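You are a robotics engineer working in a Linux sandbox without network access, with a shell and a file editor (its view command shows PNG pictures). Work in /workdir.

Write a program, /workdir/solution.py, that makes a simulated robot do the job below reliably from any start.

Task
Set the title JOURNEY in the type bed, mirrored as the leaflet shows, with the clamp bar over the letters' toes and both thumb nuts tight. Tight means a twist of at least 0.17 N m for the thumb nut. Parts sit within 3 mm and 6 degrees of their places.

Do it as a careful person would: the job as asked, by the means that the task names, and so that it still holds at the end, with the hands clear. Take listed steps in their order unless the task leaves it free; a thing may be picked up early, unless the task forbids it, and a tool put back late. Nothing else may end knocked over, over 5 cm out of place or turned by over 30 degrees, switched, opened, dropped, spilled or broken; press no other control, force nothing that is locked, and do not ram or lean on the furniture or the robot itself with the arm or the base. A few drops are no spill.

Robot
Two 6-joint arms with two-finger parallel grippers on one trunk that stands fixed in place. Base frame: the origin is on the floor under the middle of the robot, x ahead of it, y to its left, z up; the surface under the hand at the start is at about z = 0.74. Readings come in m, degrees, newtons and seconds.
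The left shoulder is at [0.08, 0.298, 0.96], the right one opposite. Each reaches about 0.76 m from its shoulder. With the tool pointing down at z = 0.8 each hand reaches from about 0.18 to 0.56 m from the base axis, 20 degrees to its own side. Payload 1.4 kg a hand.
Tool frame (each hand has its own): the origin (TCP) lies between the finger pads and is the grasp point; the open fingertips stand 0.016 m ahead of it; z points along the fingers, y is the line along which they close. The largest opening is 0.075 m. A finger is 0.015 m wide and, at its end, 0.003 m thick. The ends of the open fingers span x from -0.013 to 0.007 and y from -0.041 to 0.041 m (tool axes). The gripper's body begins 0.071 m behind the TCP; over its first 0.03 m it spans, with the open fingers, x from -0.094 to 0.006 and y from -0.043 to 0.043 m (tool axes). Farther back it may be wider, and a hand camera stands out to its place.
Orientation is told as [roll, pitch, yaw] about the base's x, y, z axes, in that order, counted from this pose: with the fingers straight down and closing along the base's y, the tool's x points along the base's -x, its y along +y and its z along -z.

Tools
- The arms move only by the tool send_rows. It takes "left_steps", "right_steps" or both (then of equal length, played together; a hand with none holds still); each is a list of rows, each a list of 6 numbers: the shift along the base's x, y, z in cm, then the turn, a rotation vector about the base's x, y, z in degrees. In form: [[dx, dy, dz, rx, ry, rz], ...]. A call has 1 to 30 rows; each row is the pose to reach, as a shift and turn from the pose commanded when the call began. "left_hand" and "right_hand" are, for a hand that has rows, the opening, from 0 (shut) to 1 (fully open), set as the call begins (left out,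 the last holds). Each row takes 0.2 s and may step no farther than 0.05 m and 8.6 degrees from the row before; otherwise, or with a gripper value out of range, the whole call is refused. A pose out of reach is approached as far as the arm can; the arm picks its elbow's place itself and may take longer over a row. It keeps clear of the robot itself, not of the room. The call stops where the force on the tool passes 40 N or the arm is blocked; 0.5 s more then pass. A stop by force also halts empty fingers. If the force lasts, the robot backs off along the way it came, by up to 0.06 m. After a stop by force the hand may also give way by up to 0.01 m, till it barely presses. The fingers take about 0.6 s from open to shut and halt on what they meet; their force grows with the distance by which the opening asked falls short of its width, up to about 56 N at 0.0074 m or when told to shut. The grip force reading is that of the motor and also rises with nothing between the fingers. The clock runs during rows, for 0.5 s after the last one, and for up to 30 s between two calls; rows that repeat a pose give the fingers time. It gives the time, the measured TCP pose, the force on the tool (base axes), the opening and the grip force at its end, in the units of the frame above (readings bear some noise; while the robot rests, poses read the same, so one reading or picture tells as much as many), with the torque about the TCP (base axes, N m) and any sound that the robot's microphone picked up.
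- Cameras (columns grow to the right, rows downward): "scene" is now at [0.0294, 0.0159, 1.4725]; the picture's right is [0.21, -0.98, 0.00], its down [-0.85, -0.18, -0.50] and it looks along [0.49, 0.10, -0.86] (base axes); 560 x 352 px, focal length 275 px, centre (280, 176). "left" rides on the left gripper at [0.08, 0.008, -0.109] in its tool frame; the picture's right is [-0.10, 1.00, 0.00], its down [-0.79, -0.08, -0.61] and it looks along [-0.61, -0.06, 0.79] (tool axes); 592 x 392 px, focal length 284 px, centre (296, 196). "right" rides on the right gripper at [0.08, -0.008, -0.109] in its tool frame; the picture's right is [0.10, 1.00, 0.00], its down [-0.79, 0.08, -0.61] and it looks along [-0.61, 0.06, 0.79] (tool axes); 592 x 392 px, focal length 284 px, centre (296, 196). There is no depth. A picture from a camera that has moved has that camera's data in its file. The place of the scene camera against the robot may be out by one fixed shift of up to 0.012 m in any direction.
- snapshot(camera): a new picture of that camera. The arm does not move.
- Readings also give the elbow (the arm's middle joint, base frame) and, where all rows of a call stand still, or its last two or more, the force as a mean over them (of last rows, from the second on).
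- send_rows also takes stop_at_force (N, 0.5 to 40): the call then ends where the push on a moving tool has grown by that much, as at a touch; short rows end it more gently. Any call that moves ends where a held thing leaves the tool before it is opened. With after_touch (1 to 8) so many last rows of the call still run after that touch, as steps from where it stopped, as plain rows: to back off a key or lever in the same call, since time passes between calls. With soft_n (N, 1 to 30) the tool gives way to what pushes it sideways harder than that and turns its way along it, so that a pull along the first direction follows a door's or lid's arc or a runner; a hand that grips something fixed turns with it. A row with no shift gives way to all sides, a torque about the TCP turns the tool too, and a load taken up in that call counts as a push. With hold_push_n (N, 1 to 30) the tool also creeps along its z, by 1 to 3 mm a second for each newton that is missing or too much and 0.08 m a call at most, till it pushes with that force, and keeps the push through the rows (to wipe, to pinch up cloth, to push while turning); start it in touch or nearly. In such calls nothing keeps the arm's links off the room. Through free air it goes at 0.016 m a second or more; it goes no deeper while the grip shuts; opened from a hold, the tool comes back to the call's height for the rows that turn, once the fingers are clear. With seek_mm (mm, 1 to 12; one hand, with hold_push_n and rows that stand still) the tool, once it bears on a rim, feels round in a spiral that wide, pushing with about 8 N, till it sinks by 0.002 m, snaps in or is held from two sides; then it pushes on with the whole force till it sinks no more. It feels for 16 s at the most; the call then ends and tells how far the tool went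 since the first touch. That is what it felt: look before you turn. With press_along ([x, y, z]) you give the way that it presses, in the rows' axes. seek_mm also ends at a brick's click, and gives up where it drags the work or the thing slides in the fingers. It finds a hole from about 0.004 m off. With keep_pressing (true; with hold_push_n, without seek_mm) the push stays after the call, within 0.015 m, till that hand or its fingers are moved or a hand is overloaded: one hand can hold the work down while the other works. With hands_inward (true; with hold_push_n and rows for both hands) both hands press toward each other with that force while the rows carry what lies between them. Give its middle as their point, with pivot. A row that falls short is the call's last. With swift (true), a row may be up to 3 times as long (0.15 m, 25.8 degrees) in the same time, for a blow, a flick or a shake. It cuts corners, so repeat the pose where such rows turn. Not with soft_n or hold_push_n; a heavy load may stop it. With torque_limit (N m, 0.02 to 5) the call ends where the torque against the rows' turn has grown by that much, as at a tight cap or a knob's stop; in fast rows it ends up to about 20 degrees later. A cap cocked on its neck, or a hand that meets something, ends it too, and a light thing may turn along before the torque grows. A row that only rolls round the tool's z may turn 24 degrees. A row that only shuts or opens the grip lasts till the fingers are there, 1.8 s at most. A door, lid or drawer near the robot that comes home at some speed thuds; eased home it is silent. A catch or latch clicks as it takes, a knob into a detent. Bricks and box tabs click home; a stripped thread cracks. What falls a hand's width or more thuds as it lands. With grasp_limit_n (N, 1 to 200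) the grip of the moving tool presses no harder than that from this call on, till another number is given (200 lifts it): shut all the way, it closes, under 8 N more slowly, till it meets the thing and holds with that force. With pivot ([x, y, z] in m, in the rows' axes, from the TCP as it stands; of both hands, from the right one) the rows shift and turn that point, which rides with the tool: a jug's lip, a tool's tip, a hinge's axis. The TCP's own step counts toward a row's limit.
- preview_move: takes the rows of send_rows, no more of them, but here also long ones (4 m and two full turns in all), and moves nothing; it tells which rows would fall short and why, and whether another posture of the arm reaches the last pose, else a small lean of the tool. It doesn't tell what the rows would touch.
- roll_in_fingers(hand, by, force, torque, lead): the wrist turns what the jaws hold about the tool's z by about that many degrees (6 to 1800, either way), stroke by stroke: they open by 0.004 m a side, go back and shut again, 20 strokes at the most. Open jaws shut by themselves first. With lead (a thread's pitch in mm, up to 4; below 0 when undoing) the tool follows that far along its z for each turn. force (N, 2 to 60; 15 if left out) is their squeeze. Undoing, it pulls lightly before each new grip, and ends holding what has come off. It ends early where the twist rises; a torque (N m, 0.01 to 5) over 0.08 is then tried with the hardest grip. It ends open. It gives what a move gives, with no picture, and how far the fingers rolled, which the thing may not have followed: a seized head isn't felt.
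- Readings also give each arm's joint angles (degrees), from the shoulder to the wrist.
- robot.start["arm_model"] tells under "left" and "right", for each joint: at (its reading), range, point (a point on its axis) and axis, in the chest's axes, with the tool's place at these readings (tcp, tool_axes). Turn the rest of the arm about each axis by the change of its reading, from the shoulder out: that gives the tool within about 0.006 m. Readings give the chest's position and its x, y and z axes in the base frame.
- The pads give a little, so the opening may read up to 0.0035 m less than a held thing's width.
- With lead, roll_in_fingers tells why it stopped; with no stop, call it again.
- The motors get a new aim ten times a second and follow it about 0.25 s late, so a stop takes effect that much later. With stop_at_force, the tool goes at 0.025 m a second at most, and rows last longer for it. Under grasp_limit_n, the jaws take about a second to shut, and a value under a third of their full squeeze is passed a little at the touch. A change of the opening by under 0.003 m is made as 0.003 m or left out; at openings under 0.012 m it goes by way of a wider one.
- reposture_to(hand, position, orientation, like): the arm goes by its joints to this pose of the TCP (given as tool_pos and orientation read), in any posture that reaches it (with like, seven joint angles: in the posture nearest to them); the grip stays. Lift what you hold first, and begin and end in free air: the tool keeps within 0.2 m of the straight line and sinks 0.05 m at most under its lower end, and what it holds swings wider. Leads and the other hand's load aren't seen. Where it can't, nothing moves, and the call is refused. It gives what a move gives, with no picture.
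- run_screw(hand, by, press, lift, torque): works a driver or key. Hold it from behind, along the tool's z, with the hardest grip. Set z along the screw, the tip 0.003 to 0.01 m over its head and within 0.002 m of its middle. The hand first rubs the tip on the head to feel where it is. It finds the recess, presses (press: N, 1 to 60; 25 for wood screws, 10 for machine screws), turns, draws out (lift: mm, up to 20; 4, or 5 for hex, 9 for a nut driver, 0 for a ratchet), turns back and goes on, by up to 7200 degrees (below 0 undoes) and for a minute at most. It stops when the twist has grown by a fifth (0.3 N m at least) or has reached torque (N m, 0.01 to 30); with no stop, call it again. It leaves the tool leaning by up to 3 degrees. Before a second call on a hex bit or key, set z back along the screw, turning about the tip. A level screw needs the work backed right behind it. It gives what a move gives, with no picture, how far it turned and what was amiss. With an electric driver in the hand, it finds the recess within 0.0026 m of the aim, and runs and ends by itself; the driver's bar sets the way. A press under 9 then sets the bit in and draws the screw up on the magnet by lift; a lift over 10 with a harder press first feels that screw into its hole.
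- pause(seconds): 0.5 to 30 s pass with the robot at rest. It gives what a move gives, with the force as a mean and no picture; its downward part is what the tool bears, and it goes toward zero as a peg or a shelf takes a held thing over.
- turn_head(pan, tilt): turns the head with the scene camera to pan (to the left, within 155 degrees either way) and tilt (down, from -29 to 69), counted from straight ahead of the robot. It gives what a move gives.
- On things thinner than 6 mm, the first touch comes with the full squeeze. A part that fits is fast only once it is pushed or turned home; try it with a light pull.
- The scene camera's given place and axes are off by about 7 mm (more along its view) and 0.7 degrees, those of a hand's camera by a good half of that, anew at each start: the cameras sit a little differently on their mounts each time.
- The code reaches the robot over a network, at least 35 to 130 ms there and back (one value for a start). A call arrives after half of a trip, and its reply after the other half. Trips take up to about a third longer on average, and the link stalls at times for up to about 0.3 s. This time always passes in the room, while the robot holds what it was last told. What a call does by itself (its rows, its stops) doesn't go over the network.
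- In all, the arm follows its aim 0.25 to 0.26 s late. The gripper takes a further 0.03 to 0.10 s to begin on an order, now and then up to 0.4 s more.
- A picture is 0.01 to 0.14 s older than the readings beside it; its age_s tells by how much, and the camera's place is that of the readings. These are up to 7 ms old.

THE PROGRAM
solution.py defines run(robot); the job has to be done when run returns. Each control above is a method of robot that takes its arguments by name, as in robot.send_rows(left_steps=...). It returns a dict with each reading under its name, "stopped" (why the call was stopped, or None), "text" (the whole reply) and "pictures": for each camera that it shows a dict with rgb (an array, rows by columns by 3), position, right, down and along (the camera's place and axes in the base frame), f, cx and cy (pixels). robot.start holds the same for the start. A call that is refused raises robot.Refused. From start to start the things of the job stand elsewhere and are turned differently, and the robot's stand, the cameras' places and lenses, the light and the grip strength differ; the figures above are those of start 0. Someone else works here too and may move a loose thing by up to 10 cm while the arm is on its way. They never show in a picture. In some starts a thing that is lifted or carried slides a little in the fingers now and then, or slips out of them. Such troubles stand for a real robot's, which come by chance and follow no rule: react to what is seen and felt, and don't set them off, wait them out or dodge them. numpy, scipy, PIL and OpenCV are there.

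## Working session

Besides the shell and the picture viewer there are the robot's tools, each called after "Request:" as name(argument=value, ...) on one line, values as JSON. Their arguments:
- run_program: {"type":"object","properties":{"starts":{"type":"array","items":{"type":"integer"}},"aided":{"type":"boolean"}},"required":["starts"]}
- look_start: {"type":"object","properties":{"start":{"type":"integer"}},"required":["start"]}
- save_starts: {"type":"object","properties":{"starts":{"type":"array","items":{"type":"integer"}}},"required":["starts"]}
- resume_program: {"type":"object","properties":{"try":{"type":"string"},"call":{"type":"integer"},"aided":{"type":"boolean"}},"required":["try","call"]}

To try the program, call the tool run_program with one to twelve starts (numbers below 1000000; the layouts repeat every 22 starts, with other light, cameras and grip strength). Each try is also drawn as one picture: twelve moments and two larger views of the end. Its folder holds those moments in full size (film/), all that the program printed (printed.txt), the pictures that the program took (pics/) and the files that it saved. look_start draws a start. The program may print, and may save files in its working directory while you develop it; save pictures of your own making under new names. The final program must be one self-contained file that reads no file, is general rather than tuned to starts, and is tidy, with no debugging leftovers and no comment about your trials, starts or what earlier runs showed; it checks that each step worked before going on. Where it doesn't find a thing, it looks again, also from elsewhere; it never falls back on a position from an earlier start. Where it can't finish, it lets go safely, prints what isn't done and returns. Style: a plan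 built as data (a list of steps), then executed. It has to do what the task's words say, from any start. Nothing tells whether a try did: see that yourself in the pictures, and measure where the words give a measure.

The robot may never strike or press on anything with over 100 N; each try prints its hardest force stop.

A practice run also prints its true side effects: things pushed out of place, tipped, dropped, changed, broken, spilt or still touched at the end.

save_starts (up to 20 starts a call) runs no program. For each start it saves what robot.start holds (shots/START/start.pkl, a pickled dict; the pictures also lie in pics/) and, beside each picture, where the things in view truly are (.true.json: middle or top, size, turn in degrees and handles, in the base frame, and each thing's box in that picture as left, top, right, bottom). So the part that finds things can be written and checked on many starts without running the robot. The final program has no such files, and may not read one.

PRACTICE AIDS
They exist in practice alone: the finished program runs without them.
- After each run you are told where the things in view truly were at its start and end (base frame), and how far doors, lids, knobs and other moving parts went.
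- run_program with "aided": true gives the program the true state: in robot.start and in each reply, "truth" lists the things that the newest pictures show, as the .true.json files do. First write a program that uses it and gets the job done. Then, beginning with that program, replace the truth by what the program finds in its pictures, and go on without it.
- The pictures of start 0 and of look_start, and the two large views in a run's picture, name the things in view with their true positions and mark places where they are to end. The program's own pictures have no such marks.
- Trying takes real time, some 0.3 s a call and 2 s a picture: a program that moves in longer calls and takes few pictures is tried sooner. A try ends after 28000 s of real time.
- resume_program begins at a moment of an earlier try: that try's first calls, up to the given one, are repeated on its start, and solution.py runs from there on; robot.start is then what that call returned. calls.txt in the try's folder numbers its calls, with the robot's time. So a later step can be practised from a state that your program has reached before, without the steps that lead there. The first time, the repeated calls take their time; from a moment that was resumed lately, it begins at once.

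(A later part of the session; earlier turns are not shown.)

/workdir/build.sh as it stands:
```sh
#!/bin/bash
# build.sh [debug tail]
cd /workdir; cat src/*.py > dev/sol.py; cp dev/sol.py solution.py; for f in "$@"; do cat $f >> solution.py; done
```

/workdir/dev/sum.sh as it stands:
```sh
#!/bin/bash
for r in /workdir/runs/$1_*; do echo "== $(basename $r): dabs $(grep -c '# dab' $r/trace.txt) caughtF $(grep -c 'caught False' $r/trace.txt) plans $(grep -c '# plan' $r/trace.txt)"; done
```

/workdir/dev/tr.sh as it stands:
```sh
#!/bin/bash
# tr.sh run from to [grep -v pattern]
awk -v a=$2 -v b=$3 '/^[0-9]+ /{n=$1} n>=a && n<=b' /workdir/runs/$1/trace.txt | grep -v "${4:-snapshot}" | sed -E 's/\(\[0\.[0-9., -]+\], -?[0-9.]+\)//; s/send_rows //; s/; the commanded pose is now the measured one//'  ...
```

Request:
run_program(starts=[73,75,80,82,83,84,85,86,87,88,89,90], aided=true)

```text
start 73: the program ran to its end; ended at 1546 s after 792 calls; force stops 0; side effects: none; picture: runs/033_start73/film.png
truly, at the start (base frame, m): type bed middle [0.54, 0.009, 0.758], turned 172.0 degrees; wood letter middle [0.547, 0.19, 0.76], turned -92.0 degrees; wood letter middle [0.461, 0.236, 0.76], turned -166.0 degrees; wood letter middle [0.641, 0.261, 0.76], turned 85.0 degrees; wood letter middle [0.54, 0.08, 0.75], turned 86.0 degrees; wood letter middle [0.399, 0.169, 0.752], turned 136.0 degrees; wood letter middle [0.642, 0.129, 0.76], turned -140.0 degrees; wood letter middle [0.641, 0.193, 0.76], turned 122.0 degrees; clamp bar middle [0.558, -0.235, 0.763], turned -74.0 degrees; thumb nut middle [0.442, -0.305, 0.749], turned -99.0 degrees; thumb nut middle [0.461, -0.395, 0.749], turned 3.0 degrees; clamp board middle [0.521, -0.298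, 0.744], turned -77.0 degrees; spare letter middle [0.483, 0.13, 0.76], turned -96.0 degrees; spare letter middle [0.547, 0.25, 0.76], turned -87.0 degrees
truly, at the end (base frame, m): type bed middle [0.364, 0.058, 0.758], turned 170.0 degrees; wood letter middle [0.299, 0.058, 0.764], turned 170.0 degrees; wood letter middle [0.318, 0.055, 0.764], turned 170.0 degrees; wood letter middle [0.339, 0.051, 0.764], turned 170.0 degrees; wood letter middle [0.359, 0.047, 0.764], turned 170.0 degrees; wood letter middle [0.381, 0.043, 0.764], turned 170.0 degrees; wood letter middle [0.4, 0.04, 0.764], turned 170.0 degrees; wood letter middle [0.421, 0.036, 0.764], turned 170.0 degrees; clamp bar middle [0.367, 0.073, 0.772], turned -10.0 degrees; thumb nut middle [0.466, 0.054, 0.774], turned -68.0 degrees; thumb nut middle [0.267, 0.09, 0.774], turned 81.0 degrees; clamp board middle [0.521, -0.298, 0.744], turned -77.0 degrees
Done. [792]
end; wall 2172 cpu 132

start 75: the program ran to its end; ended at 1455 s after 816 calls; force stops 0; side effects: none; picture: runs/033_start75/film.png
truly, at the start (base frame, m): type bed middle [0.478, -0.069, 0.758], turned 142.0 degrees; wood letter middle [0.485, 0.231, 0.76], turned -145.0 degrees; wood letter middle [0.502, 0.314, 0.751], turned 72.0 degrees; wood letter middle [0.572, 0.308, 0.75], turned 105.0 degrees; wood letter middle [0.663, 0.21, 0.756], turned -112.0 degrees; wood letter middle [0.374, 0.207, 0.752], turned 105.0 degrees; wood letter middle [0.543, 0.151, 0.76], turned 10.0 degrees; wood letter middle [0.609, 0.085, 0.757], turned -178.0 degrees; clamp bar middle [0.552, -0.354, 0.763], turned -96.0 degrees; thumb nut middle [0.443, -0.279, 0.752], turned 87.0 degrees; thumb nut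 middle [0.472, -0.452, 0.757], turned -179.0 degrees; spare letter middle [0.547, 0.25, 0.76], turned -87.0 degrees; clamp board middle [0.519, -0.35, 0.744], turned -96.0 degrees; spare letter middle [0.483, 0.13, 0.76], turned -96.0 degrees; letter board middle [0.55, 0.19, 0.744], turned -90.0 degrees
truly, at the end (base frame, m): type bed middle [0.382, -0.075, 0.758], turned 141.0 degrees; wood letter middle [0.326, -0.043, 0.764], turned 141.0 degrees; wood letter middle [0.34, -0.055, 0.764], turned 141.0 degrees; wood letter middle [0.357, -0.069, 0.764], turned 141.0 degrees; wood letter middle [0.373, -0.082, 0.764], turned 141.0 degrees; wood letter middle [0.39, -0.096, 0.764], turned 141.0 degrees; wood letter middle [0.405, -0.108, 0.764], turned 141.0 degrees; wood letter middle [0.421, -0.121, 0.764], turned 141.0 degrees; clamp bar middle [0.391, -0.063, 0.772], turned -40.0 degrees; thumb nut middle [0.47, -0.127, 0.774], turned 11.0 degrees; thumb nut middle [0.313, 0.0, 0.774], turned -146.0 degrees; clamp board middle [0.519, -0.35, 0.744], turned -96.0 degrees
Done. [816]
end; wall 2101 cpu 140

start 80: the program ran to its end; ended at 1811 s after 1008 calls; force stops 0; side effects: none; picture: runs/033_start80/film.png
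truly, at the start (base frame, m): type bed middle [0.421, -0.123, 0.758], turned 85.0 degrees; wood letter middle [0.362, 0.142, 0.752], turned 5.0 degrees; wood letter middle [0.312, 0.246, 0.752], turned -121.0 degrees; wood letter middle [0.58, 0.205, 0.76], turned -26.0 degrees; wood letter middle [0.531, 0.022, 0.75], turned -88.0 degrees; wood letter middle [0.274, 0.134, 0.752], turned 148.0 degrees; wood letter middle [0.585, 0.094, 0.76], turned -30.0 degrees; wood letter middle [0.445, 0.032, 0.756], turned -8.0 degrees; clamp bar middle [0.501, -0.462, 0.763], turned -101.0 degrees; thumb nut middle [0.408, -0.487, 0.757], turned 23.0 degrees; thumb nut middle [0.447, -0.31, 0.757], turned 169.0 degrees; clamp board middle [0.467, -0.402, 0.744], turned -91.0 degrees; spare letter middle [0.497, 0.2, 0.76], turned -87.0 degrees; letter board middle [0.5, 0.14, 0.744], turned -90.0 degrees; spare letter middle [0.433, 0.08, 0.76], turned -96.0 degrees; title leaflet middle [0.736, -0.117, 0.873], turned -86.0 degrees
truly, at the end (base frame, m): type bed middle [0.394, -0.12, 0.758], turned 85.0 degrees; wood letter middle [0.388, -0.055, 0.764], turned 85.0 degrees; wood letter middle [0.386, -0.074, 0.764], turned 85.0 degrees; wood letter middle [0.384, -0.095, 0.764], turned 85.0 degrees; wood letter middle [0.383, -0.115, 0.764], turned 86.0 degrees; wood letter middle [0.381, -0.138, 0.764], turned 85.0 degrees; wood letter middle [0.38, -0.158, 0.764], turned 85.0 degrees; wood letter middle [0.378, -0.178, 0.764], turned 85.0 degrees; clamp bar middle [0.409, -0.122, 0.772], turned -95.0 degrees; thumb nut middle [0.4, -0.221, 0.774], turned 0.0 degrees; thumb nut middle [0.416, -0.02, 0.774], turned 128.0 degrees; clamp board middle [0.467, -0.402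, 0.744], turned -91.0 degrees
Trying to set the Y: the Y doesn't go down into the bed. [363]
Trying to set the Y: the Y doesn't go down into the bed. [418]
Trying to set the Y: the Y doesn't go down into the bed. [474]
Trying to set the E: the E doesn't go down into the bed. [607]
Done. [1008]
end; wall 2498 cpu 153

start 82: the program ran to its end; ended at 1493 s after 807 calls; force stops 0; side effects: none; picture: runs/033_start82/film.png
truly, at the start (base frame, m): type bed middle [0.443, -0.06, 0.758], turned -162.0 degrees; wood letter middle [0.494, 0.302, 0.748], turned 117.0 degrees; wood letter middle [0.347, 0.231, 0.752], turned -142.0 degrees; wood letter middle [0.539, 0.143, 0.76], turned 17.0 degrees; wood letter middle [0.592, 0.133, 0.76], turned 178.0 degrees; wood letter middle [0.519, 0.207, 0.76], turned -61.0 degrees; wood letter middle [0.661, 0.212, 0.756], turned 91.0 degrees; wood letter middle [0.636, 0.063, 0.752], turned -102.0 degrees; clamp bar middle [0.458, -0.301, 0.763], turned -1.0 degrees; thumb nut middle [0.449, -0.401, 0.757], turned -67.0 degrees; clamp board middle [0.501, -0.339, 0.744], turned -79.0 degrees; spare letter middle [0.483, 0.13, 0.76], turned -96.0 degrees; spare letter middle [0.547, 0.25, 0.76], turned -87.0 degrees
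truly, at the end (base frame, m): type bed middle [0.362, 0.003, 0.758], turned -163.0 degrees; wood letter middle [0.304, -0.025, 0.764], turned -163.0 degrees; wood letter middle [0.323, -0.02, 0.764], turned -163.0 degrees; wood letter middle [0.343, -0.014, 0.764], turned -163.0 degrees; wood letter middle [0.362, -0.008, 0.764], turned -163.0 degrees; wood letter middle [0.383, -0.002, 0.764], turned -163.0 degrees; wood letter middle [0.403, 0.004, 0.764], turned -164.0 degrees; wood letter middle [0.423, 0.01, 0.764], turned -163.0 degrees; clamp bar middle [0.358, 0.018, 0.772], turned 17.0 degrees; thumb nut middle [0.261, -0.012, 0.774], turned -67.0 degrees; thumb nut middle [0.455, 0.046, 0.774], turned 10.0 degrees; clamp board middle [0.501, -0.339, 0.744], turned -79.0 degrees
Done. [807]
end; wall 2139 cpu 147

start 83: the program ran to its end; ended at 1388 s after 729 calls; force stops 0; side effects: none; picture: runs/033_start83/film.png
truly, at the start (base frame, m): type bed middle [0.443, 0.127, 0.758], turned 176.0 degrees; wood letter middle [0.399, 0.341, 0.752], turned -174.0 degrees; wood letter middle [0.349, 0.338, 0.752], turned -167.0 degrees; wood letter middle [0.588, 0.341, 0.76], turned 170.0 degrees; wood letter middle [0.586, 0.22, 0.75], turned 57.0 degrees; wood letter middle [0.428, 0.441, 0.751], turned 160.0 degrees; wood letter middle [0.64, 0.461, 0.749], turned -59.0 degrees; wood letter middle [0.531, 0.305, 0.76], turned -79.0 degrees; clamp bar middle [0.492, -0.088, 0.763], turned 176.0 degrees; thumb nut middle [0.435, -0.16, 0.751], turned -160.0 degrees; thumb nut middle [0.475, -0.23, 0.757], turned 61.0 degrees; clamp board middle [0.51, -0.165, 0.744], turned -98.0 degrees; spare letter middle [0.547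, 0.4, 0.76], turned -87.0 degrees; spare letter middle [0.483, 0.28, 0.76], turned -96.0 degrees; letter board middle [0.55, 0.34, 0.744], turned -90.0 degrees
truly, at the end (base frame, m): type bed middle [0.353, 0.121, 0.758], turned 176.0 degrees; wood letter middle [0.288, 0.114, 0.764], turned 176.0 degrees; wood letter middle [0.307, 0.113, 0.764], turned 176.0 degrees; wood letter middle [0.329, 0.111, 0.764], turned 176.0 degrees; wood letter middle [0.349, 0.11, 0.764], turned 176.0 degrees; wood letter middle [0.371, 0.108, 0.764], turned 176.0 degrees; wood letter middle [0.391, 0.107, 0.764], turned 176.0 degrees; wood letter middle [0.412, 0.105, 0.764], turned 176.0 degrees; clamp bar middle [0.354, 0.136, 0.772], turned 176.0 degrees; thumb nut middle [0.455, 0.128, 0.774], turned 55.0 degrees; thumb nut middle [0.253, 0.143, 0.774], turned -155.0 degrees; den door knob middle [0.298, -0.891, 0.935], turned to -0.0 degrees (shut 0.0, open 50.0); spare letter middle [0.547, 0.4, 0.76], turned -87.0 degrees; spare letter middle [0.483, 0.28, 0.76], turned -96.0 degrees; letter board middle [0.55, 0.34, 0.744], turned -90.0 degrees
truly, parts that move: den door knob turns from 0 (shut) to 50 (open) degrees: -0 at the start, -0 to -0 on the way, -0 at the end; den door turns from 0 (shut) to 100 (open) degrees: 75.4 at the start, 75.4 to 75.4 on the way, 75.4 at the end
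Done. [729]
end; wall 2009 cpu 141

start 84: the program ran to its end; ended at 1540 s after 860 calls; force stops 0; side effects: none; picture: runs/033_start84/film.png
truly, at the start (base frame, m): type bed middle [0.409, -0.094, 0.758], turned 84.0 degrees; wood letter middle [0.46, 0.15, 0.76], turned -17.0 degrees; wood letter middle [0.467, 0.244, 0.757], turned -161.0 degrees; wood letter middle [0.575, 0.233, 0.76], turned 146.0 degrees; wood letter middle [0.388, 0.095, 0.752], turned 0.0 degrees; wood letter middle [0.364, 0.23, 0.752], turned -60.0 degrees; wood letter middle [0.523, 0.245, 0.756], turned 45.0 degrees; wood letter middle [0.575, 0.051, 0.76], turned -42.0 degrees; clamp bar middle [0.531, -0.35, 0.763], turned -119.0 degrees; thumb nut middle [0.459, -0.518, 0.752], turned 4.0 degrees; thumb nut middle [0.388, -0.274, 0.75], turned -171.0 degrees; spare letter middle [0.433, 0.08, 0.76], turned -96.0 degrees; spare letter middle [0.497, 0.2, 0.76], turned -87.0 degrees; clamp board middle [0.462, -0.38, 0.744], turned -91.0 degrees; letter board middle [0.5, 0.14, 0.744], turned -90.0 degrees
truly, at the end (base frame, m): type bed middle [0.396, -0.082, 0.758], turned 85.0 degrees; wood letter middle [0.391, -0.018, 0.764], turned 85.0 degrees; wood letter middle [0.389, -0.037, 0.764], turned 85.0 degrees; wood letter middle [0.387, -0.058, 0.764], turned 85.0 degrees; wood letter middle [0.385, -0.078, 0.764], turned 85.0 degrees; wood letter middle [0.383, -0.099, 0.764], turned 85.0 degrees; wood letter middle [0.381, -0.12, 0.764], turned 85.0 degrees; wood letter middle [0.379, -0.141, 0.764], turned 85.0 degrees; clamp bar middle [0.411, -0.084, 0.772], turned -95.0 degrees; thumb nut middle [0.401, -0.184, 0.774], turned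 -44.0 degrees; thumb nut middle [0.419, 0.017, 0.774], turned 28.0 degrees; clamp board middle [0.462, -0.38, 0.744], turned -91.0 degrees
Trying to put on the first nut: the right arm was held up (stopped in row 8 (right hand): the held thing left the tool; the commanded pose is now the measured one). [490]
Trying to put on the first nut: the right arm was held up (it fell short). [528]
Done. [860]
end; wall 2136 cpu 134

start 85: the program ran to its end; ended at 1401 s after 775 calls; force stops 0; side effects: none; picture: runs/033_start85/film.png
truly, at the start (base frame, m): type bed middle [0.438, -0.096, 0.758], turned -154.0 degrees; wood letter middle [0.326, 0.217, 0.752], turned -11.0 degrees; wood letter middle [0.412, 0.123, 0.76], turned 93.0 degrees; wood letter middle [0.526, 0.253, 0.75], turned -59.0 degrees; wood letter middle [0.565, 0.049, 0.76], turned -112.0 degrees; wood letter middle [0.329, 0.169, 0.752], turned -83.0 degrees; wood letter middle [0.624, 0.162, 0.749], turned -163.0 degrees; wood letter middle [0.547, 0.172, 0.76], turned -45.0 degrees; clamp bar middle [0.442, -0.41, 0.763], turned -3.0 degrees; thumb nut middle [0.393, -0.52, 0.752], turned 171.0 degrees; thumb nut middle [0.457, -0.29, 0.757], turned -98.0 degrees; clamp board middle [0.455, -0.388, 0.744], turned -97.0 degrees; spare letter middle [0.433, 0.08, 0.76], turned -96.0 degrees; letter board middle [0.5, 0.14, 0.744], turned -90.0 degrees; title leaflet middle [0.765, -0.136, 0.873], turned -83.0 degrees
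truly, at the end (base frame, m): type bed middle [0.351, -0.083, 0.758], turned -155.0 degrees; wood letter middle [0.298, -0.12, 0.764], turned -155.0 degrees; wood letter middle [0.316, -0.112, 0.764], turned -155.0 degrees; wood letter middle [0.335, -0.103, 0.764], turned -155.0 degrees; wood letter middle [0.353, -0.095, 0.764], turned -155.0 degrees; wood letter middle [0.372, -0.085, 0.764], turned -156.0 degrees; wood letter middle [0.391, -0.076, 0.764], turned -155.0 degrees; wood letter middle [0.41, -0.068, 0.764], turned -155.0 degrees; clamp bar middle [0.345, -0.069, 0.772], turned -155.0 degrees; thumb nut middle [0.437, -0.027, 0.774], turned 74.0 degrees; thumb nut middle [0.254, -0.113, 0.774], turned 179.0 degrees; clamp board middle [0.455, -0.388, 0.744], turned -97.0 degrees
Done. [775]
end; wall 1966 cpu 131

start 86: the program ran to its end; ended at 2903 s after 1313 calls; force stops 0; side effects: none; picture: runs/033_start86/film.png
truly, at the start (base frame, m): type bed middle [0.454, -0.021, 0.758], turned -2.0 degrees; wood letter middle [0.449, 0.228, 0.76], turned -115.0 degrees; wood letter middle [0.415, 0.319, 0.76], turned 87.0 degrees; wood letter middle [0.571, 0.172, 0.76], turned -86.0 degrees; wood letter middle [0.539, 0.251, 0.76], turned -12.0 degrees; wood letter middle [0.3, 0.305, 0.752], turned 64.0 degrees; wood letter middle [0.54, 0.368, 0.749], turned -52.0 degrees; wood letter middle [0.626, 0.239, 0.752], turned -31.0 degrees; clamp bar middle [0.519, -0.269, 0.763], turned 88.0 degrees; thumb nut middle [0.425, -0.266, 0.757], turned -80.0 degrees; thumb nut middle [0.468, -0.422, 0.751], turned -69.0 degrees; clamp board middle [0.473, -0.29, 0.744], turned -91.0 degrees; spare letter middle [0.497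, 0.3, 0.76], turned -87.0 degrees; spare letter middle [0.433, 0.18, 0.76], turned -96.0 degrees; letter board middle [0.5, 0.24, 0.744], turned -90.0 degrees
truly, at the end (base frame, m): type bed middle [0.366, -0.06, 0.758], turned -1.0 degrees; wood letter middle [0.43, -0.049, 0.764], turned -1.0 degrees; wood letter middle [0.411, -0.049, 0.764], turned -1.0 degrees; wood letter middle [0.39, -0.049, 0.764], turned -1.0 degrees; wood letter middle [0.369, -0.049, 0.764], turned -2.0 degrees; wood letter middle [0.347, -0.048, 0.764], turned -1.0 degrees; wood letter middle [0.327, -0.047, 0.764], turned -1.0 degrees; wood letter middle [0.307, -0.047, 0.764], turned -1.0 degrees; clamp bar middle [0.367, -0.075, 0.772], turned 179.0 degrees; thumb nut middle [0.467, -0.076, 0.774], turned -68.0 degrees; thumb nut middle [0.265, -0.072, 0.774], turned 81.0 degrees; spare letter middle [0.497, 0.3, 0.76], turned -87.0 degrees; clamp board middle [0.473, -0.29, 0.744], turned -91.0 degrees; spare letter middle [0.433, 0.18, 0.76], turned -96.0 degrees; letter board middle [0.5, 0.24, 0.744], turned -90.0 degrees
Trying to set the O: the left arm was held up (stopped in row 5 (left hand): the held thing left the tool; the commanded pose is now the measured one). [137]
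Trying to set the O: the O couldn't be taken the right way up. [293]
Trying to set the O: the O couldn't be taken the right way up. [445]
Trying to set the O: the left arm was held up (stopped in row 3 (left hand): the held thing left the tool; the commanded pose is now the measured one). [573]
Trying to set the O: the O is not to be seen. [675]
Done. [1313]
end; wall 3417 cpu 452

start 87: the program ran to its end; ended at 1468 s after 795 calls; force stops 0; side effects: none; picture: runs/033_start87/film.png
truly, at the start (base frame, m): type bed middle [0.478, 0.03, 0.758], turned -59.0 degrees; wood letter middle [0.298, 0.349, 0.752], turned -113.0 degrees; wood letter middle [0.449, 0.345, 0.76], turned 166.0 degrees; wood letter middle [0.561, 0.349, 0.76], turned -83.0 degrees; wood letter middle [0.61, 0.336, 0.757], turned -133.0 degrees; wood letter middle [0.372, 0.306, 0.751], turned 179.0 degrees; wood letter middle [0.566, 0.175, 0.749], turned -50.0 degrees; wood letter middle [0.491, 0.262, 0.76], turned -93.0 degrees; clamp bar middle [0.431, -0.339, 0.763], turned -163.0 degrees; thumb nut middle [0.394, -0.14, 0.757], turned 47.0 degrees; thumb nut middle [0.51, -0.199, 0.757], turned -67.0 degrees; clamp board middle [0.464, -0.24, 0.744], turned -80.0 degrees; spare letter middle [0.497, 0.35, 0.76], turned -87.0 degrees; spare letter middle [0.433, 0.23, 0.76], turned -96.0 degrees; letter board middle [0.5, 0.29, 0.744], turned -90.0 degrees
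truly, at the end (base frame, m): type bed middle [0.41, 0.027, 0.758], turned -59.0 degrees; wood letter middle [0.453, -0.021, 0.764], turned -59.0 degrees; wood letter middle [0.443, -0.005, 0.764], turned -59.0 degrees; wood letter middle [0.432, 0.013, 0.764], turned -59.0 degrees; wood letter middle [0.421, 0.031, 0.764], turned -59.0 degrees; wood letter middle [0.411, 0.048, 0.764], turned -59.0 degrees; wood letter middle [0.399, 0.067, 0.764], turned -59.0 degrees; wood letter middle [0.388, 0.084, 0.764], turned -59.0 degrees; clamp bar middle [0.397, 0.02, 0.772], turned 121.0 degrees; thumb nut middle [0.345, 0.106, 0.774], turned 124.0 degrees; thumb nut middle [0.45, -0.066, 0.774], turned -123.0 degrees; spare letter middle [0.497, 0.35, 0.76], turned -87.0 degrees; den door knob middle [0.248, -0.941, 0.935], turned to -0.0 degrees (shut 0.0, open 50.0); spare letter middle [0.434, 0.23, 0.76], turned -96.0 degrees; letter board middle [0.5, 0.29, 0.744], turned -90.0 degrees; clamp board middle [0.464, -0.24, 0.744], turned -80.0 degrees
truly, parts that move: den door knob turns from 0 (shut) to 50 (open) degrees: -0 at the start, -0 to -0 on the way, -0 at the end
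Done. [795]
end; wall 2054 cpu 129

start 88: the program ran to its end; ended at 1236 s after 685 calls; force stops 0; side effects: none; picture: runs/033_start88/film.png
truly, at the start (base frame, m): type bed middle [0.434, 0.05, 0.758], turned -65.0 degrees; wood letter middle [0.388, 0.272, 0.756], turned 68.0 degrees; wood letter middle [0.305, 0.268, 0.752], turned 107.0 degrees; wood letter middle [0.511, 0.282, 0.76], turned -59.0 degrees; wood letter middle [0.556, 0.197, 0.76], turned 49.0 degrees; wood letter middle [0.341, 0.376, 0.752], turned 146.0 degrees; wood letter middle [0.55, 0.334, 0.76], turned -140.0 degrees; wood letter middle [0.589, 0.26, 0.76], turned 14.0 degrees; clamp bar middle [0.44, -0.123, 0.763], turned 2.0 degrees; thumb nut middle [0.525, -0.168, 0.757], turned 100.0 degrees; thumb nut middle [0.472, -0.205, 0.757], turned 157.0 degrees; spare letter middle [0.433, 0.23, 0.76], turned -96.0 degrees; letter board middle [0.5, 0.29, 0.744], turned -90.0 degrees; spare letter middle [0.497, 0.35, 0.76], turned -87.0 degrees; clamp board middle [0.465, -0.232, 0.744], turned -90.0 degrees
truly, at the end (base frame, m): type bed middle [0.434, 0.05, 0.758], turned -65.0 degrees; wood letter middle [0.471, -0.003, 0.764], turned -65.0 degrees; wood letter middle [0.463, 0.014, 0.764], turned -65.0 degrees; wood letter middle [0.454, 0.034, 0.764], turned -65.0 degrees; wood letter middle [0.445, 0.052, 0.764], turned -65.0 degrees; wood letter middle [0.437, 0.071, 0.764], turned -65.0 degrees; wood letter middle [0.428, 0.09, 0.764], turned -65.0 degrees; wood letter middle [0.419, 0.109, 0.764], turned -65.0 degrees; clamp bar middle [0.42, 0.044, 0.772], turned -65.0 degrees; thumb nut middle [0.464, -0.047, 0.774], turned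 123.0 degrees; thumb nut middle [0.378, 0.136, 0.774], turned 162.0 degrees; spare letter middle [0.497, 0.35, 0.76], turned -87.0 degrees; spare letter middle [0.433, 0.23, 0.76], turned -96.0 degrees; letter board middle [0.5, 0.29, 0.744], turned -90.0 degrees; clamp board middle [0.465, -0.232, 0.744], turned -90.0 degrees; den door knob middle [0.248, -0.941, 0.935], turned to -0.0 degrees (shut 0.0, open 50.0)
truly, parts that move: den door knob turns from 0 (shut) to 50 (open) degrees: -0 at the start, -0 to -0 on the way, -0 at the end
Done. [685]
end; wall 1819 cpu 90

start 89: the program ran to its end; ended at 1394 s after 740 calls; force stops 0; side effects: none; picture: runs/033_start89/film.png
truly, at the start (base frame, m): type bed middle [0.429, -0.084, 0.758], turned 170.0 degrees; wood letter middle [0.489, 0.146, 0.76], turned -93.0 degrees; wood letter middle [0.434, 0.13, 0.76], turned -75.0 degrees; wood letter middle [0.56, 0.177, 0.76], turned -9.0 degrees; wood letter middle [0.589, 0.042, 0.757], turned -139.0 degrees; wood letter middle [0.242, 0.117, 0.752], turned -36.0 degrees; wood letter middle [0.544, 0.099, 0.76], turned -135.0 degrees; wood letter middle [0.477, 0.068, 0.76], turned 59.0 degrees; clamp bar middle [0.486, -0.496, 0.763], turned -175.0 degrees; thumb nut middle [0.494, -0.244, 0.752], turned -5.0 degrees; thumb nut middle [0.537, -0.429, 0.757], turned -115.0 degrees; clamp board middle [0.474, -0.386, 0.744], turned -89.0 degrees; spare letter middle [0.49, 0.206, 0.76], turned -88.0 degrees; letter board middle [0.492, 0.146, 0.744], turned -91.0 degrees; spare letter middle [0.425, 0.087, 0.76], turned -97.0 degrees
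truly, at the end (base frame, m): type bed middle [0.362, -0.065, 0.758], turned 171.0 degrees; wood letter middle [0.297, -0.066, 0.764], turned 171.0 degrees; wood letter middle [0.316, -0.069, 0.764], turned 171.0 degrees; wood letter middle [0.337, -0.072, 0.764], turned 171.0 degrees; wood letter middle [0.357, -0.076, 0.764], turned 171.0 degrees; wood letter middle [0.379, -0.08, 0.764], turned 171.0 degrees; wood letter middle [0.399, -0.083, 0.764], turned 171.0 degrees; wood letter middle [0.419, -0.086, 0.764], turned 171.0 degrees; clamp bar middle [0.365, -0.05, 0.772], turned -10.0 degrees; thumb nut middle [0.464, -0.067, 0.774], turned -3.0 degrees; thumb nut middle [0.265, -0.035, 0.774], turned 72.0 degrees; clamp board middle [0.474, -0.386, 0.744], turned -89.0 degrees
Done. [740]
end; wall 1940 cpu 109

start 90: the program ran to its end; ended at 1668 s after 925 calls; force stops 0; side effects: none; picture: runs/033_start90/film.png
truly, at the start (base frame, m): type bed middle [0.441, -0.011, 0.758], turned 86.0 degrees; wood letter middle [0.341, 0.219, 0.752], turned -50.0 degrees; wood letter middle [0.402, 0.315, 0.76], turned -100.0 degrees; wood letter middle [0.585, 0.181, 0.76], turned 111.0 degrees; wood letter middle [0.494, 0.184, 0.76], turned 172.0 degrees; wood letter middle [0.471, 0.243, 0.76], turned -46.0 degrees; wood letter middle [0.59, 0.246, 0.76], turned -145.0 degrees; wood letter middle [0.597, 0.131, 0.755], turned 95.0 degrees; clamp bar middle [0.541, -0.368, 0.763], turned 10.0 degrees; thumb nut middle [0.513, -0.226, 0.757], turned -94.0 degrees; thumb nut middle [0.381, -0.286, 0.752], turned 85.0 degrees; clamp board middle [0.463, -0.283, 0.744], turned -86.0 degrees; spare letter middle [0.433, 0.18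, 0.76], turned -96.0 degrees; spare letter middle [0.497, 0.3, 0.76], turned -87.0 degrees; letter board middle [0.5, 0.24, 0.744], turned -90.0 degrees
truly, at the end (base frame, m): type bed middle [0.441, -0.011, 0.758], turned 86.0 degrees; wood letter middle [0.434, 0.054, 0.764], turned 86.0 degrees; wood letter middle [0.433, 0.035, 0.764], turned 86.0 degrees; wood letter middle [0.431, 0.014, 0.764], turned 86.0 degrees; wood letter middle [0.43, -0.006, 0.764], turned 86.0 degrees; wood letter middle [0.428, -0.028, 0.764], turned 86.0 degrees; wood letter middle [0.428, -0.049, 0.764], turned 86.0 degrees; wood letter middle [0.425, -0.069, 0.764], turned 86.0 degrees; clamp bar middle [0.456, -0.011, 0.772], turned -94.0 degrees; thumb nut middle [0.462, 0.089, 0.774], turned 173.0 degrees; thumb nut middle [0.448, -0.112, 0.774], turned -47.0 degrees; clamp board middle [0.463, -0.283, 0.744], turned -86.0 degrees; spare letter middle [0.497, 0.3, 0.76], turned -87.0 degrees; letter board middle [0.5, 0.24, 0.744], turned -90.0 degrees; spare letter middle [0.433, 0.18, 0.76], turned -96.0 degrees
Trying to set the Y: the Y doesn't go down into the bed. [277]
Trying to set the Y: the Y doesn't go down into the bed. [325]
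Trying to set the Y: the Y doesn't go down into the bed. [375]
Trying to set the Y: the Y doesn't go down into the bed. [423]
Done. [925]
end; wall 2236 cpu 107
```

```bash
cd /workdir; ./build.sh; dev/sum.sh 033; grep -n "STEP\|PRINT" runs/033_start90/trace.txt | sed -n 8,30p; W=175 dev/tr.sh 033_start90 243 277
```

```text
== 033_start73: dabs 16 caughtF 0 plans 18
== 033_start75: dabs 3 caughtF 0 plans 18
== 033_start80: dabs 6 caughtF 6 plans 24
== 033_start82: dabs 2 caughtF 0 plans 21
== 033_start83: dabs 2 caughtF 0 plans 18
== 033_start84: dabs 6 caughtF 0 plans 19
== 033_start85: dabs 7 caughtF 0 plans 19
== 033_start86: dabs 0 caughtF 0 plans 51
== 033_start87: dabs 13 caughtF 0 plans 19
== 033_start88: dabs 1 caughtF 0 plans 13
== 033_start89: dabs 0 caughtF 0 plans 16
== 033_start90: dabs 0 caughtF 0 plans 18
289:   # STEP 7 set the R
352:   # STEP 8 set the Y
438:   # PRINT Trying to set the Y: the Y doesn't go down into the bed.
453:   # STEP 3 have the bed in order
463:   # STEP 8 set the Y
515:   # PRINT Trying to set the Y: the Y doesn't go down into the bed.
530:   # STEP 3 have the bed in order
540:   # STEP 8 set the Y
594:   # PRINT Trying to set the Y: the Y doesn't go down into the bed.
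609:   # STEP 3 have the bed in order
619:   # STEP 8 set the Y
671:   # PRINT Trying to set the Y: the Y doesn't go down into the bed.
686:   # STEP 3 have the bed in order
696:   # STEP 8 set the Y
759:   # STEP 9 set the E
829:   # STEP 10 set the N
916:   # STEP 11 check the row
929:   # STEP 12 lay the clamp bar
975:   # STEP 13 check the row under the bar
987:   # STEP 14 put on the first nut
1040:   # STEP 15 tighten the first nut
1201:   # STEP 16 put on the second nut
1286:   # STEP 17 tighten the second nut
243 5r[-0.04, 2.87, 3.66, 0.06, 0.38, -0.08] [0.3266, 0.1986, 0.7951] [0.0, -0.6, -0.3] 0.0365 
   # plan Y [332.0, 168.0, 754.1] w 26.0 tilt 20 grip [7.2, -0.0, 30.0] [-0.3, 0.0, -0.9] drop None
244 15r[-3.95, -0.47, 3.64, 5.29, -46.77, -77.27] left_hand=0.493 [0.2882, 0.1947, 0.8305] [-0.2, 0.3, 0.2] 0.0365 
245 15r[4.28, -0.68, -1.55, 4.83, -37.54, -82.0] left_hand=0.493 [0.3319, 0.1888, 0.8163] [0.4, -0.4, 0.2] 0.0365 
   # look A:0.90@[431, 179, 759]/0 Y:0.97@[333, 163, 749]/0
247 7r[0.11, -1.42, -2.72, 0.01, -0.21, 1.44] [0.3339, 0.1734, 0.7908] [1.0, 0.2, 0.2] 0.0365 
248 2r[-0.06, 0.09, -0.12, 0.15, 0.31, 0.29] [0.3327, 0.1743, 0.7892] [-0.3, -1.0, -0.3] 0.0365 
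   # reach miss [-0.0, 0.0, 0.0, -0.3, -0.3, 0.1] lag [0.2, 0.2, -0.0, -0.3, 0.1, -1.8]
249 5r[0.06, -0.74, -2.09, -0.02, -0.04, -0.02] [0.3339, 0.1672, 0.7678] [0.1, -0.3, 0.9] 0.0365 
   # reach miss [0.0, 0.0, 0.0, 0.6, 0.3, -0.5] lag [0.2, 0.1, -0.0, -0.9, -0.1, -1.4]
250 3r[0.0, 0.0, 0.0, 0.0, 0.0, 0.0] grasp_limit_n=25 left_hand=0.0 [0.3336, 0.168, 0.7671] [0.4, 0.0, 0.1] 0.0253 
251 5r[0.04, 0.11, 3.7, -0.06, -0.21, 0.26] [0.3316, 0.17, 0.8018] [-0.1, -0.1, 0.0] 0.0253 
   # load Y 0.92 change [0.1, 0.8, 0.0, -1.6, 0.0, -1.4] gap 25.3 z 784.5 [0.333, 0.167, 0.786]
253 19r[9.33, -23.63, 2.42, -1.26, -0.04, -6.05] [0.4274, -0.0671, 0.8304] [-0.8, 1.8, -0.8] 0.0253 
254 2r[0.0, -0.0, -0.77, 0.0, 0.0, 0.0] [0.4271, -0.0674, 0.8229] [-0.4, 1.5, 0.6] 0.0253 
255 2r[-0.03, -0.06, -0.22, 0.26, 0.15, -0.06] [0.4264, -0.0681, 0.8201] [0.4, 0.3, -0.6] 0.0253 
   # reach miss [-0.0, 0.2, 0.0, -0.2, 0.1, 0.3] lag [0.3, -0.1, -0.1, -0.1, -0.6, -2.4]
   # load Y 0.95 change [0.1, 0.0, -0.0, 0.2, 0.0, -0.3] gap 25.3 z 802.3 [0.429, -0.067, 0.801]
   # bed True 0.77 [443.4, -16.9, 740.2] 85.76 0.05  ('load in bed', [0.3, -0.0, 0.0, -53.9, 11.4, 50.7])
257 2r[-0.02, -0.25, -0.01, -0.05, -0.22, -0.01] [0.4263, -0.0701, 0.817] [0.6, 0.0, -0.1] 0.0253 
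258 2r[-0.01, -0.11, 0.21, -0.02, -0.02, -0.01] [0.425, -0.0712, 0.818] [-0.2, -0.1, -0.4] 0.0253 
   # reach miss [0.1, 0.1, -0.0, -1.2, 0.5, -1.9] lag [0.1, -0.1, -0.1, 1.1, -1.2, 1.6]
   # load Y 0.96 change [0.0, 0.1, 0.0, 0.1, -0.0, -0.1] gap 25.3 z 800.2 [0.428, -0.07, 0.798]
   # bed True 0.8 [443.9, -15.7, 740.0] 85.71 0.12  ('load in bed', [0.2, -0.4, -0.0, -58.2, 12.7, 48.6])
260 3r[0.16, 0.07, -0.82, -0.43, -0.18, 0.01] [0.4275, -0.072, 0.8147] [-0.4, -0.1, 0.0] 0.0253 
261 2r[-0.09, 0.15, -0.49, 0.02, 0.24, -0.06] [0.4263, -0.0694, 0.8076] [2.4, -2.7, -0.5] 0.0253 
   # reach miss [0.2, 0.0, 0.2, -0.4, 1.1, -2.2] lag [-0.1, 0.1, -0.3, 0.6, -0.8, -1.1]
   # load Y 0.91 change [-0.0, 0.0, 0.0, 0.1, -0.0, -0.1] gap 25.3 z 789.9 [0.427, -0.07, 0.787]
   # bed True 0.8 [445.0, -15.6, 741.1] 86.14 0.07  ('load in bed', [-0.1, -0.1, -0.3, -56.2, 13.2, 37.3])
263 2r[0.14, -0.1, 0.22, -0.04, 0.06, 0.22] [0.4283, -0.07, 0.8102] [-4.5, 3.3, -0.8] 0.0253 
   # reach miss [-0.0, 0.0, -0.3, 0.0, 0.8, -0.6] lag [-0.0, 0.1, -0.0, -0.1, -1.2, -1.5]
   # load Y 0.96 change [0.0, 0.0, 0.0, -0.0, -0.0, 0.0] gap 25.3 z 792.5 [0.43, -0.071, 0.791]
   # bed True 0.8 [444.9, -14.9, 739.4] 85.91 0.03  ('load in bed', [0.1, -0.0, -0.1, -57.5, 10.7, 41.6])
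265 2r[-0.04, 0.0, -0.51, -0.05, -0.05, 0.13] [0.428, -0.0707, 0.8074] [0.3, -0.4, 0.3] 0.0253 
266 2r[-0.01, 0.05, -0.16, 0.04, 0.02, 0.14] [0.4275, -0.0705, 0.8037] [-0.1, -0.4, -0.8] 0.0253 
267 2r[0.03, 0.04, 0.1, 0.04, -0.04, -0.12] [0.4274, -0.0701, 0.8034] [0.4, -0.9, -0.4] 0.0253 
268 2r[0.04, 0.01, 0.12, 0.04, -0.04, -0.19] [0.4275, -0.069, 0.8037] [2.4, -2.9, -0.5] 0.0253 
269 2r[0.03, -0.07, 0.1, -0.11, -0.09, 0.12] [0.4283, -0.0707, 0.8059] [-0.7, 0.3, 0.1] 0.0253 
   # reach miss [0.0, -0.0, -0.2, 0.4, -0.7, 0.8] lag [-0.0, -0.0, 0.1, 0.4, -0.1, -0.8]
270 7r[-0.0, -0.0, -1.52, 0.0, 0.0, 0.0] [0.4296, -0.0715, 0.7939] [-0.8, -0.3, 0.4] 0.0253 
   # held [-0.1, 0.1, -0.3, -58.9, 9.3, 25.3] lag [0.1, 0.0, 0.2, -0.9, 0.7, -4.0]
271 4r[-0.0, -0.0, -1.03, 0.0, 0.0, 0.0] [0.4299, -0.0718, 0.7914] [-0.3, -0.3, 3.1] 0.0253 
   # held [-0.3, 0.2, -0.3, -59.2, 8.9, 22.8] lag [0.2, 0.2, 0.2, -1.2, 1.0, -11.8]
272 1r[0.12, -0.1, 1.13, -0.19, -0.22, -0.22] [0.4296, -0.0708, 0.7917] [-0.2, -1.0, -0.3] 0.0253 
273 11r[-0.94, -0.53, -1.1, 0.0, 0.0, 0.0] [0.4224, -0.0792, 0.7927] [-1.5, 2.5, 2.8] 0.0253 
   # held [-1.1, 1.0, -0.2, -67.5, 15.4, 24.2] lag [0.9, 0.7, -0.1, -1.9, 2.1, -12.8]
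274 1r[0.19, -0.21, 1.23, -0.89, -0.74, 0.12] [0.4232, -0.0783, 0.7935] [-1.5, 2.4, 0.2] 0.0253 
275 11r[-0.94, -0.53, -1.1, 0.0, 0.0, 0.0] [0.4178, -0.0881, 0.7934] [-1.1, 1.0, 2.8] 0.0253 
   # held [-2.4, 1.8, -0.2, -77.0, 18.6, 24.9] lag [1.0, 1.2, -0.0, -4.8, 3.6, -12.2]
276 1r[0.48, -0.36, 1.17, -0.95, -1.19, 0.02] [0.4176, -0.0884, 0.7937] [-2.9, 3.0, -0.4] 0.0253 
277 11r[-0.94, -0.53, -1.1, 0.0, 0.0, 0.0] [0.4106, -0.0953, 0.794] [0.0, 1.3, 3.4] 0.0253 
   # held [-3.1, 2.4, 0.1, -85.0, 24.7, 25.6] lag [0.7, 0.7, -0.3, -2.2, 1.9, -12.1]
   # PRINT Trying to set the Y: the Y doesn't go down into the bed.
```

```bash
cd /workdir; for r in 355-363 410-418 596-607; do W=150 dev/tr.sh 033_start80 ${r%-*} ${r#*-} "snapshot\|reach miss" | grep "#"; echo; done; W=150 dev/tr.sh 033_start80 340 355 | grep "#"|grep -v "reach miss"
```

```text
   # held [-1.0, 1.2, 0.1, -62.4, 6.5, 24.1] lag [0.9, 0.6, 0.1, -2.0, 2.8, -11.2]
   # held [-1.7, 2.0, 0.1, -71.3, 13.2, 24.2] lag [0.9, 0.7, 0.0, -1.8, 2.7, -11.3]
   # held [-3.0, 3.2, 0.3, -81.2, 17.3, 25.4] lag [1.2, 1.2, -0.2, -4.1, 3.7, -12.2]
   # held [-3.0, 3.4, 0.4, -87.4, 27.5, 16.6] lag [0.2, -0.0, -0.1, 1.2, -0.1, -2.6]
   # held [-3.3, 3.8, 0.3, -89.0, 36.6, 15.9] lag [0.3, 0.3, 0.2, -1.8, 1.6, 1.8]
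   # caught False
   # PRINT Trying to set the Y: the Y doesn't go down into the bed.

   # held [-0.8, 1.0, 0.2, -60.2, 8.6, 23.2] lag [0.7, 0.3, -0.1, 0.6, 1.9, -11.5]
   # held [-1.5, 1.8, 0.3, -68.9, 15.3, 24.0] lag [0.9, 0.7, -0.1, -1.8, 2.4, -12.0]
   # held [-2.5, 2.7, 0.6, -78.1, 21.0, 25.2] lag [1.0, 1.0, -0.3, -2.6, 2.9, -12.3]
   # held [-2.8, 3.4, 0.4, -87.4, 31.3, 18.0] lag [0.6, 0.2, 0.2, 1.5, 2.8, -4.0]
   # held [-2.9, 3.8, 0.1, -88.7, 42.5, 17.1] lag [0.4, 0.1, 0.3, 0.2, 1.0, 2.0]
   # caught False
   # PRINT Trying to set the Y: the Y doesn't go down into the bed.

   # held [-2.6, 0.5, 0.9, -34.5, 16.8, 17.0] lag [0.3, 1.2, -0.4, -7.8, -1.5, 2.9]
   # held [-1.4, 0.0, 0.6, -34.8, 5.9, 19.9] lag [-0.3, -0.1, -0.1, 2.9, -1.8, -0.3]
   # caught False
   # held [-2.3, -0.5, 1.2, -36.4, 11.1, 18.3] lag [-0.4, 1.0, -0.6, -3.7, -4.0, -9.8]
   # held [-3.1, -0.1, 1.4, -35.0, 16.3, 18.4] lag [0.4, 0.8, -0.2, -5.6, -1.1, 1.1]
   # held [-2.3, -0.8, 1.3, -34.3, 2.0, 19.4] lag [-0.3, 0.0, -0.1, 1.8, -2.1, -0.2]
   # caught False
   # held [-3.3, -1.1, 2.0, -36.4, 6.6, 18.3] lag [-0.2, 1.1, -0.7, -4.2, -3.5, -10.3]
   # held [-3.6, -0.8, 2.0, -35.8, 15.3, 17.9] lag [0.2, 0.2, 0.0, -2.3, -0.5, 1.5]
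   # caught False
   # PRINT Trying to set the E: the E doesn't go down into the bed.

   # load Y 0.84 change [0.1, 1.2, 0.0, -1.3, -0.1, -1.7] gap 25.4 z 784.3 [0.331, 0.19, 0.786]
   # load Y 0.91 change [0.0, 0.3, 0.1, 0.6, -0.0, -0.8] gap 25.4 z 800.8 [0.382, -0.175, 0.798]
   # bed True 0.73 [394.2, -124.3, 740.3] 85.16 0.04  ('load in bed', [0.0, -0.5, 0.2, -52.1, 10.7, 49.0])
   # load Y 0.92 change [0.1, 0.1, 0.1, 0.1, 0.0, -0.1] gap 25.4 z 801.7 [0.382, -0.179, 0.799]
   # bed True 0.76 [394.3, -125.0, 740.7] 85.04 0.08  ('load in bed', [-0.1, -0.0, 0.1, -55.9, 10.3, 49.5])
   # load Y 0.91 change [0.0, -0.1, 0.0, -0.2, -0.0, 0.2] gap 25.4 z 794.5 [0.381, -0.181, 0.791]
   # bed True 0.74 [394.4, -124.3, 740.8] 85.13 0.15  ('load in bed', [-0.0, 0.1, -0.0, -58.7, 11.9, 42.2])
   # held [-0.5, 0.3, 0.1, -59.1, 9.4, 24.4] lag [-0.1, 0.2, 0.1, 0.5, -0.3, -2.3]
   # held [-1.0, 1.2, 0.1, -62.4, 6.5, 24.1] lag [0.9, 0.6, 0.1, -2.0, 2.8, -11.2]
```

```bash
cd /workdir; W=170 dev/tr.sh 033_start80 572 611 "snapshot\|reach miss"
```

```text
572 2r[0.0, -0.0, -0.75, 0.0, 0.0, 0.0] [0.3122, 0.1684, 0.8048] [0.0, -0.4, -0.2] 0.037 
   # look E:0.75@[334, 194, 750]/0
574 6r[1.0, 0.86, -2.15, 0.13, 0.18, 1.09] [0.3214, 0.1766, 0.7833] [0.6, 0.0, 0.7] 0.037 
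575 5r[0.84, 0.81, -1.92, -0.14, 0.38, 0.27] [0.3293, 0.1853, 0.7635] [0.2, 0.3, 0.9] 0.037 
576 3r[0.0, 0.0, 0.0, 0.0, 0.0, 0.0] grasp_limit_n=25 left_hand=0.0 [0.3297, 0.1848, 0.7634] [-0.7, 0.2, 0.5] 0.0254 
577 4r[-0.06, 0.06, 3.57, 0.12, -0.11, -0.14] [0.327, 0.187, 0.7967] [0.5, -0.3, -0.4] 0.0254 
   # load E 0.8 change [-0.1, 1.3, 0.2, -0.5, -0.1, -1.0] gap 25.4 z 783.8 [0.331, 0.193, 0.785]
579 15r[4.83, -18.64, 5.4, -6.93, 14.22, -81.6] [0.3771, 0.0008, 0.8541] [-1.1, 2.0, 0.0] 0.0254 
580 11r[0.7, -13.79, -3.02, -14.62, -9.07, -58.01] [0.3858, -0.1376, 0.8241] [0.1, -0.1, -1.3] 0.0254 
581 2r[0.0, -0.0, -0.74, 0.0, 0.0, 0.0] [0.386, -0.1378, 0.8183] [-1.0, 1.0, 0.7] 0.0254 
582 2r[-0.08, -0.12, -0.16, 0.07, 0.22, -0.15] [0.3844, -0.1389, 0.8152] [-0.6, 0.7, 0.6] 0.0254 
   # load E 0.87 change [0.1, 0.4, 0.1, 1.0, 0.1, -1.5] gap 25.4 z 802.1 [0.386, -0.15, 0.8]
   # bed True 0.47 [394.3, -124.8, 739.9] 85.13 0.06  ('load in bed', [0.0, -0.4, 0.1, -26.7, 8.9, 50.7])
584 2r[-0.17, -0.24, -0.02, -0.24, 0.01, -0.1] [0.3827, -0.141, 0.8148] [-1.7, 1.4, -0.6] 0.0254 
   # load E 0.83 change [-0.0, -0.0, 0.1, 0.2, 0.0, -0.3] gap 25.4 z 801.9 [0.384, -0.152, 0.799]
   # bed True 0.79 [394.2, -124.8, 740.0] 85.13 0.11  ('load in bed', [-0.1, -0.3, -0.1, -28.7, 10.4, 50.4])
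586 3r[-0.08, -0.16, -0.99, -0.3, 0.11, 0.08] [0.3818, -0.143, 0.8066] [1.7, -1.7, -0.4] 0.0254 
   # load E 0.91 change [0.1, -0.3, 0.0, -0.3, -0.0, 0.3] gap 25.4 z 793.6 [0.382, -0.155, 0.791]
   # bed True 0.77 [395.3, -124.0, 740.5] 85.38 0.15  ('load in bed', [0.1, 0.3, -0.4, -32.2, 12.5, 41.5])
588 2r[0.14, 0.14, -0.5, 0.29, -0.11, 0.39] [0.3815, -0.1422, 0.7988] [-0.4, 0.6, -0.8] 0.0254 
589 2r[0.12, 0.04, 0.2, 0.13, -0.13, 0.03] [0.3824, -0.1419, 0.8] [-0.3, -0.3, 0.7] 0.0254 
590 2r[0.06, 0.02, 0.11, 0.13, -0.13, 0.03] [0.3836, -0.1424, 0.8029] [-0.8, 0.3, 0.7] 0.0254 
591 2r[-0.03, 0.05, -0.09, -0.13, 0.18, -0.08] [0.3831, -0.1414, 0.8019] [-1.5, 0.2, -0.4] 0.0254 
592 7r[-0.0, 0.0, -1.54, 0.0, 0.0, 0.0] [0.3832, -0.1421, 0.7885] [0.1, 1.0, 0.1] 0.0254 
   # held [0.0, -0.1, 0.1, -31.0, 11.1, 23.4] lag [-0.1, 0.0, -0.1, 1.1, -0.1, -2.6]
593 4r[-0.0, 0.0, -0.84, 0.0, 0.0, 0.0] [0.3848, -0.1431, 0.7841] [0.7, -1.1, 2.3] 0.0254 
   # held [-0.3, 0.3, 0.1, -32.0, 9.2, 19.1] lag [0.3, 0.4, -0.1, -0.5, 0.9, -6.6]
594 1r[0.05, -0.09, 0.61, -0.32, -0.36, 0.07] [0.385, -0.1428, 0.7841] [-0.6, 0.5, 0.7] 0.0254 
595 12r[-0.95, -0.53, -1.1, 0.0, 0.0, 0.0] [0.3792, -0.1472, 0.7835] [-1.2, 2.3, 3.1] 0.0254 
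   # held [-1.4, 0.3, 0.5, -36.6, 14.0, 18.7] lag [0.1, 1.1, -0.4, -3.9, -1.2, -10.9]
596 1r[0.39, 0.12, 1.19, -0.08, -1.1, 0.38] [0.3794, -0.1457, 0.7837] [0.4, 0.9, 0.1] 0.0254 
597 3r[-1.1, 0.09, 0.0, 0.0, 0.0, 0.0] [0.376, -0.1448, 0.7816] [2.6, -1.7, -0.2] 0.0254 
   # held [-2.6, 0.5, 0.9, -34.5, 16.8, 17.0] lag [0.3, 1.2, -0.4, -7.8, -1.5, 2.9]
598 5r[2.19, -0.18, -0.01, 0.0, 0.0, 0.0] [0.3873, -0.1463, 0.7848] [-0.5, 1.0, 1.0] 0.0254 
   # held [-1.4, 0.0, 0.6, -34.8, 5.9, 19.9] lag [-0.3, -0.1, -0.1, 2.9, -1.8, -0.3]
   # caught False
599 1r[-0.29, 0.18, -0.02, 0.31, 0.06, 0.15] [0.3866, -0.1464, 0.7843] [0.5, -1.0, 0.1] 0.0254 
600 11r[-0.95, -0.53, -1.1, 0.0, 0.0, 0.0] [0.3815, -0.1476, 0.7831] [-1.2, 2.0, 2.2] 0.0254 
   # held [-2.3, -0.5, 1.2, -36.4, 11.1, 18.3] lag [-0.4, 1.0, -0.6, -3.7, -4.0, -9.8]
601 1r[0.37, 0.4, 1.08, 0.43, -0.98, 0.57] [0.3825, -0.1465, 0.7837] [-1.2, 0.7, -0.1] 0.0254 
602 3r[-1.1, 0.09, 0.0, 0.0, 0.0, 0.0] [0.3761, -0.1456, 0.783] [2.1, -1.3, -0.8] 0.0254 
   # held [-3.1, -0.1, 1.4, -35.0, 16.3, 18.4] lag [0.4, 0.8, -0.2, -5.6, -1.1, 1.1]
603 5r[2.19, -0.18, -0.01, 0.0, 0.0, 0.0] [0.3907, -0.1464, 0.7843] [-0.7, 0.4, -0.5] 0.0254 
   # held [-2.3, -0.8, 1.3, -34.3, 2.0, 19.4] lag [-0.3, 0.0, -0.1, 1.8, -2.1, -0.2]
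   # caught False
604 1r[-0.18, 0.21, -0.03, 0.3, -0.02, 0.1] [0.39, -0.1466, 0.7841] [1.0, -1.5, 2.1] 0.0254 
605 12r[-0.95, -0.53, -1.1, 0.0, 0.0, 0.0] [0.3854, -0.1482, 0.7831] [-0.8, 3.2, 3.4] 0.0254 
   # held [-3.3, -1.1, 2.0, -36.4, 6.6, 18.3] lag [-0.2, 1.1, -0.7, -4.2, -3.5, -10.3]
606 1r[0.42, 0.35, 1.13, 0.23, -1.05, 0.71] [0.3863, -0.1472, 0.7841] [0.7, 0.2, -0.7] 0.0254 
607 3r[-1.1, 0.09, 0.0, 0.0, 0.0, 0.0] [0.3767, -0.1468, 0.7826] [0.5, -0.3, 0.6] 0.0254 
   # held [-3.6, -0.8, 2.0, -35.8, 15.3, 17.9] lag [0.2, 0.2, 0.0, -2.3, -0.5, 1.5]
   # caught False
   # PRINT Trying to set the E: the E doesn't go down into the bed.
608 pause seconds=0.5 [0.2202, -0.5301, 0.9491] [-0.6, 0.2, 0.4] 0.0188 
609 1r[0.23, 0.05, -0.16, -0.22, -0.24, -0.05] [0.3767, -0.1464, 0.7815] [-0.2, -0.2, 1.3] 0.0254 
610 4r[-0.01, 0.06, 4.06, -0.01, -0.09, 0.05] [0.3759, -0.1435, 0.8177] [-0.2, -1.1, -0.4] 0.0254 
611 15r[-1.67, 18.34, 2.9, 13.95, 12.49, 83.9] [0.3583, 0.0371, 0.8488] [0.1, 0.0, -0.4] 0.0251 
```

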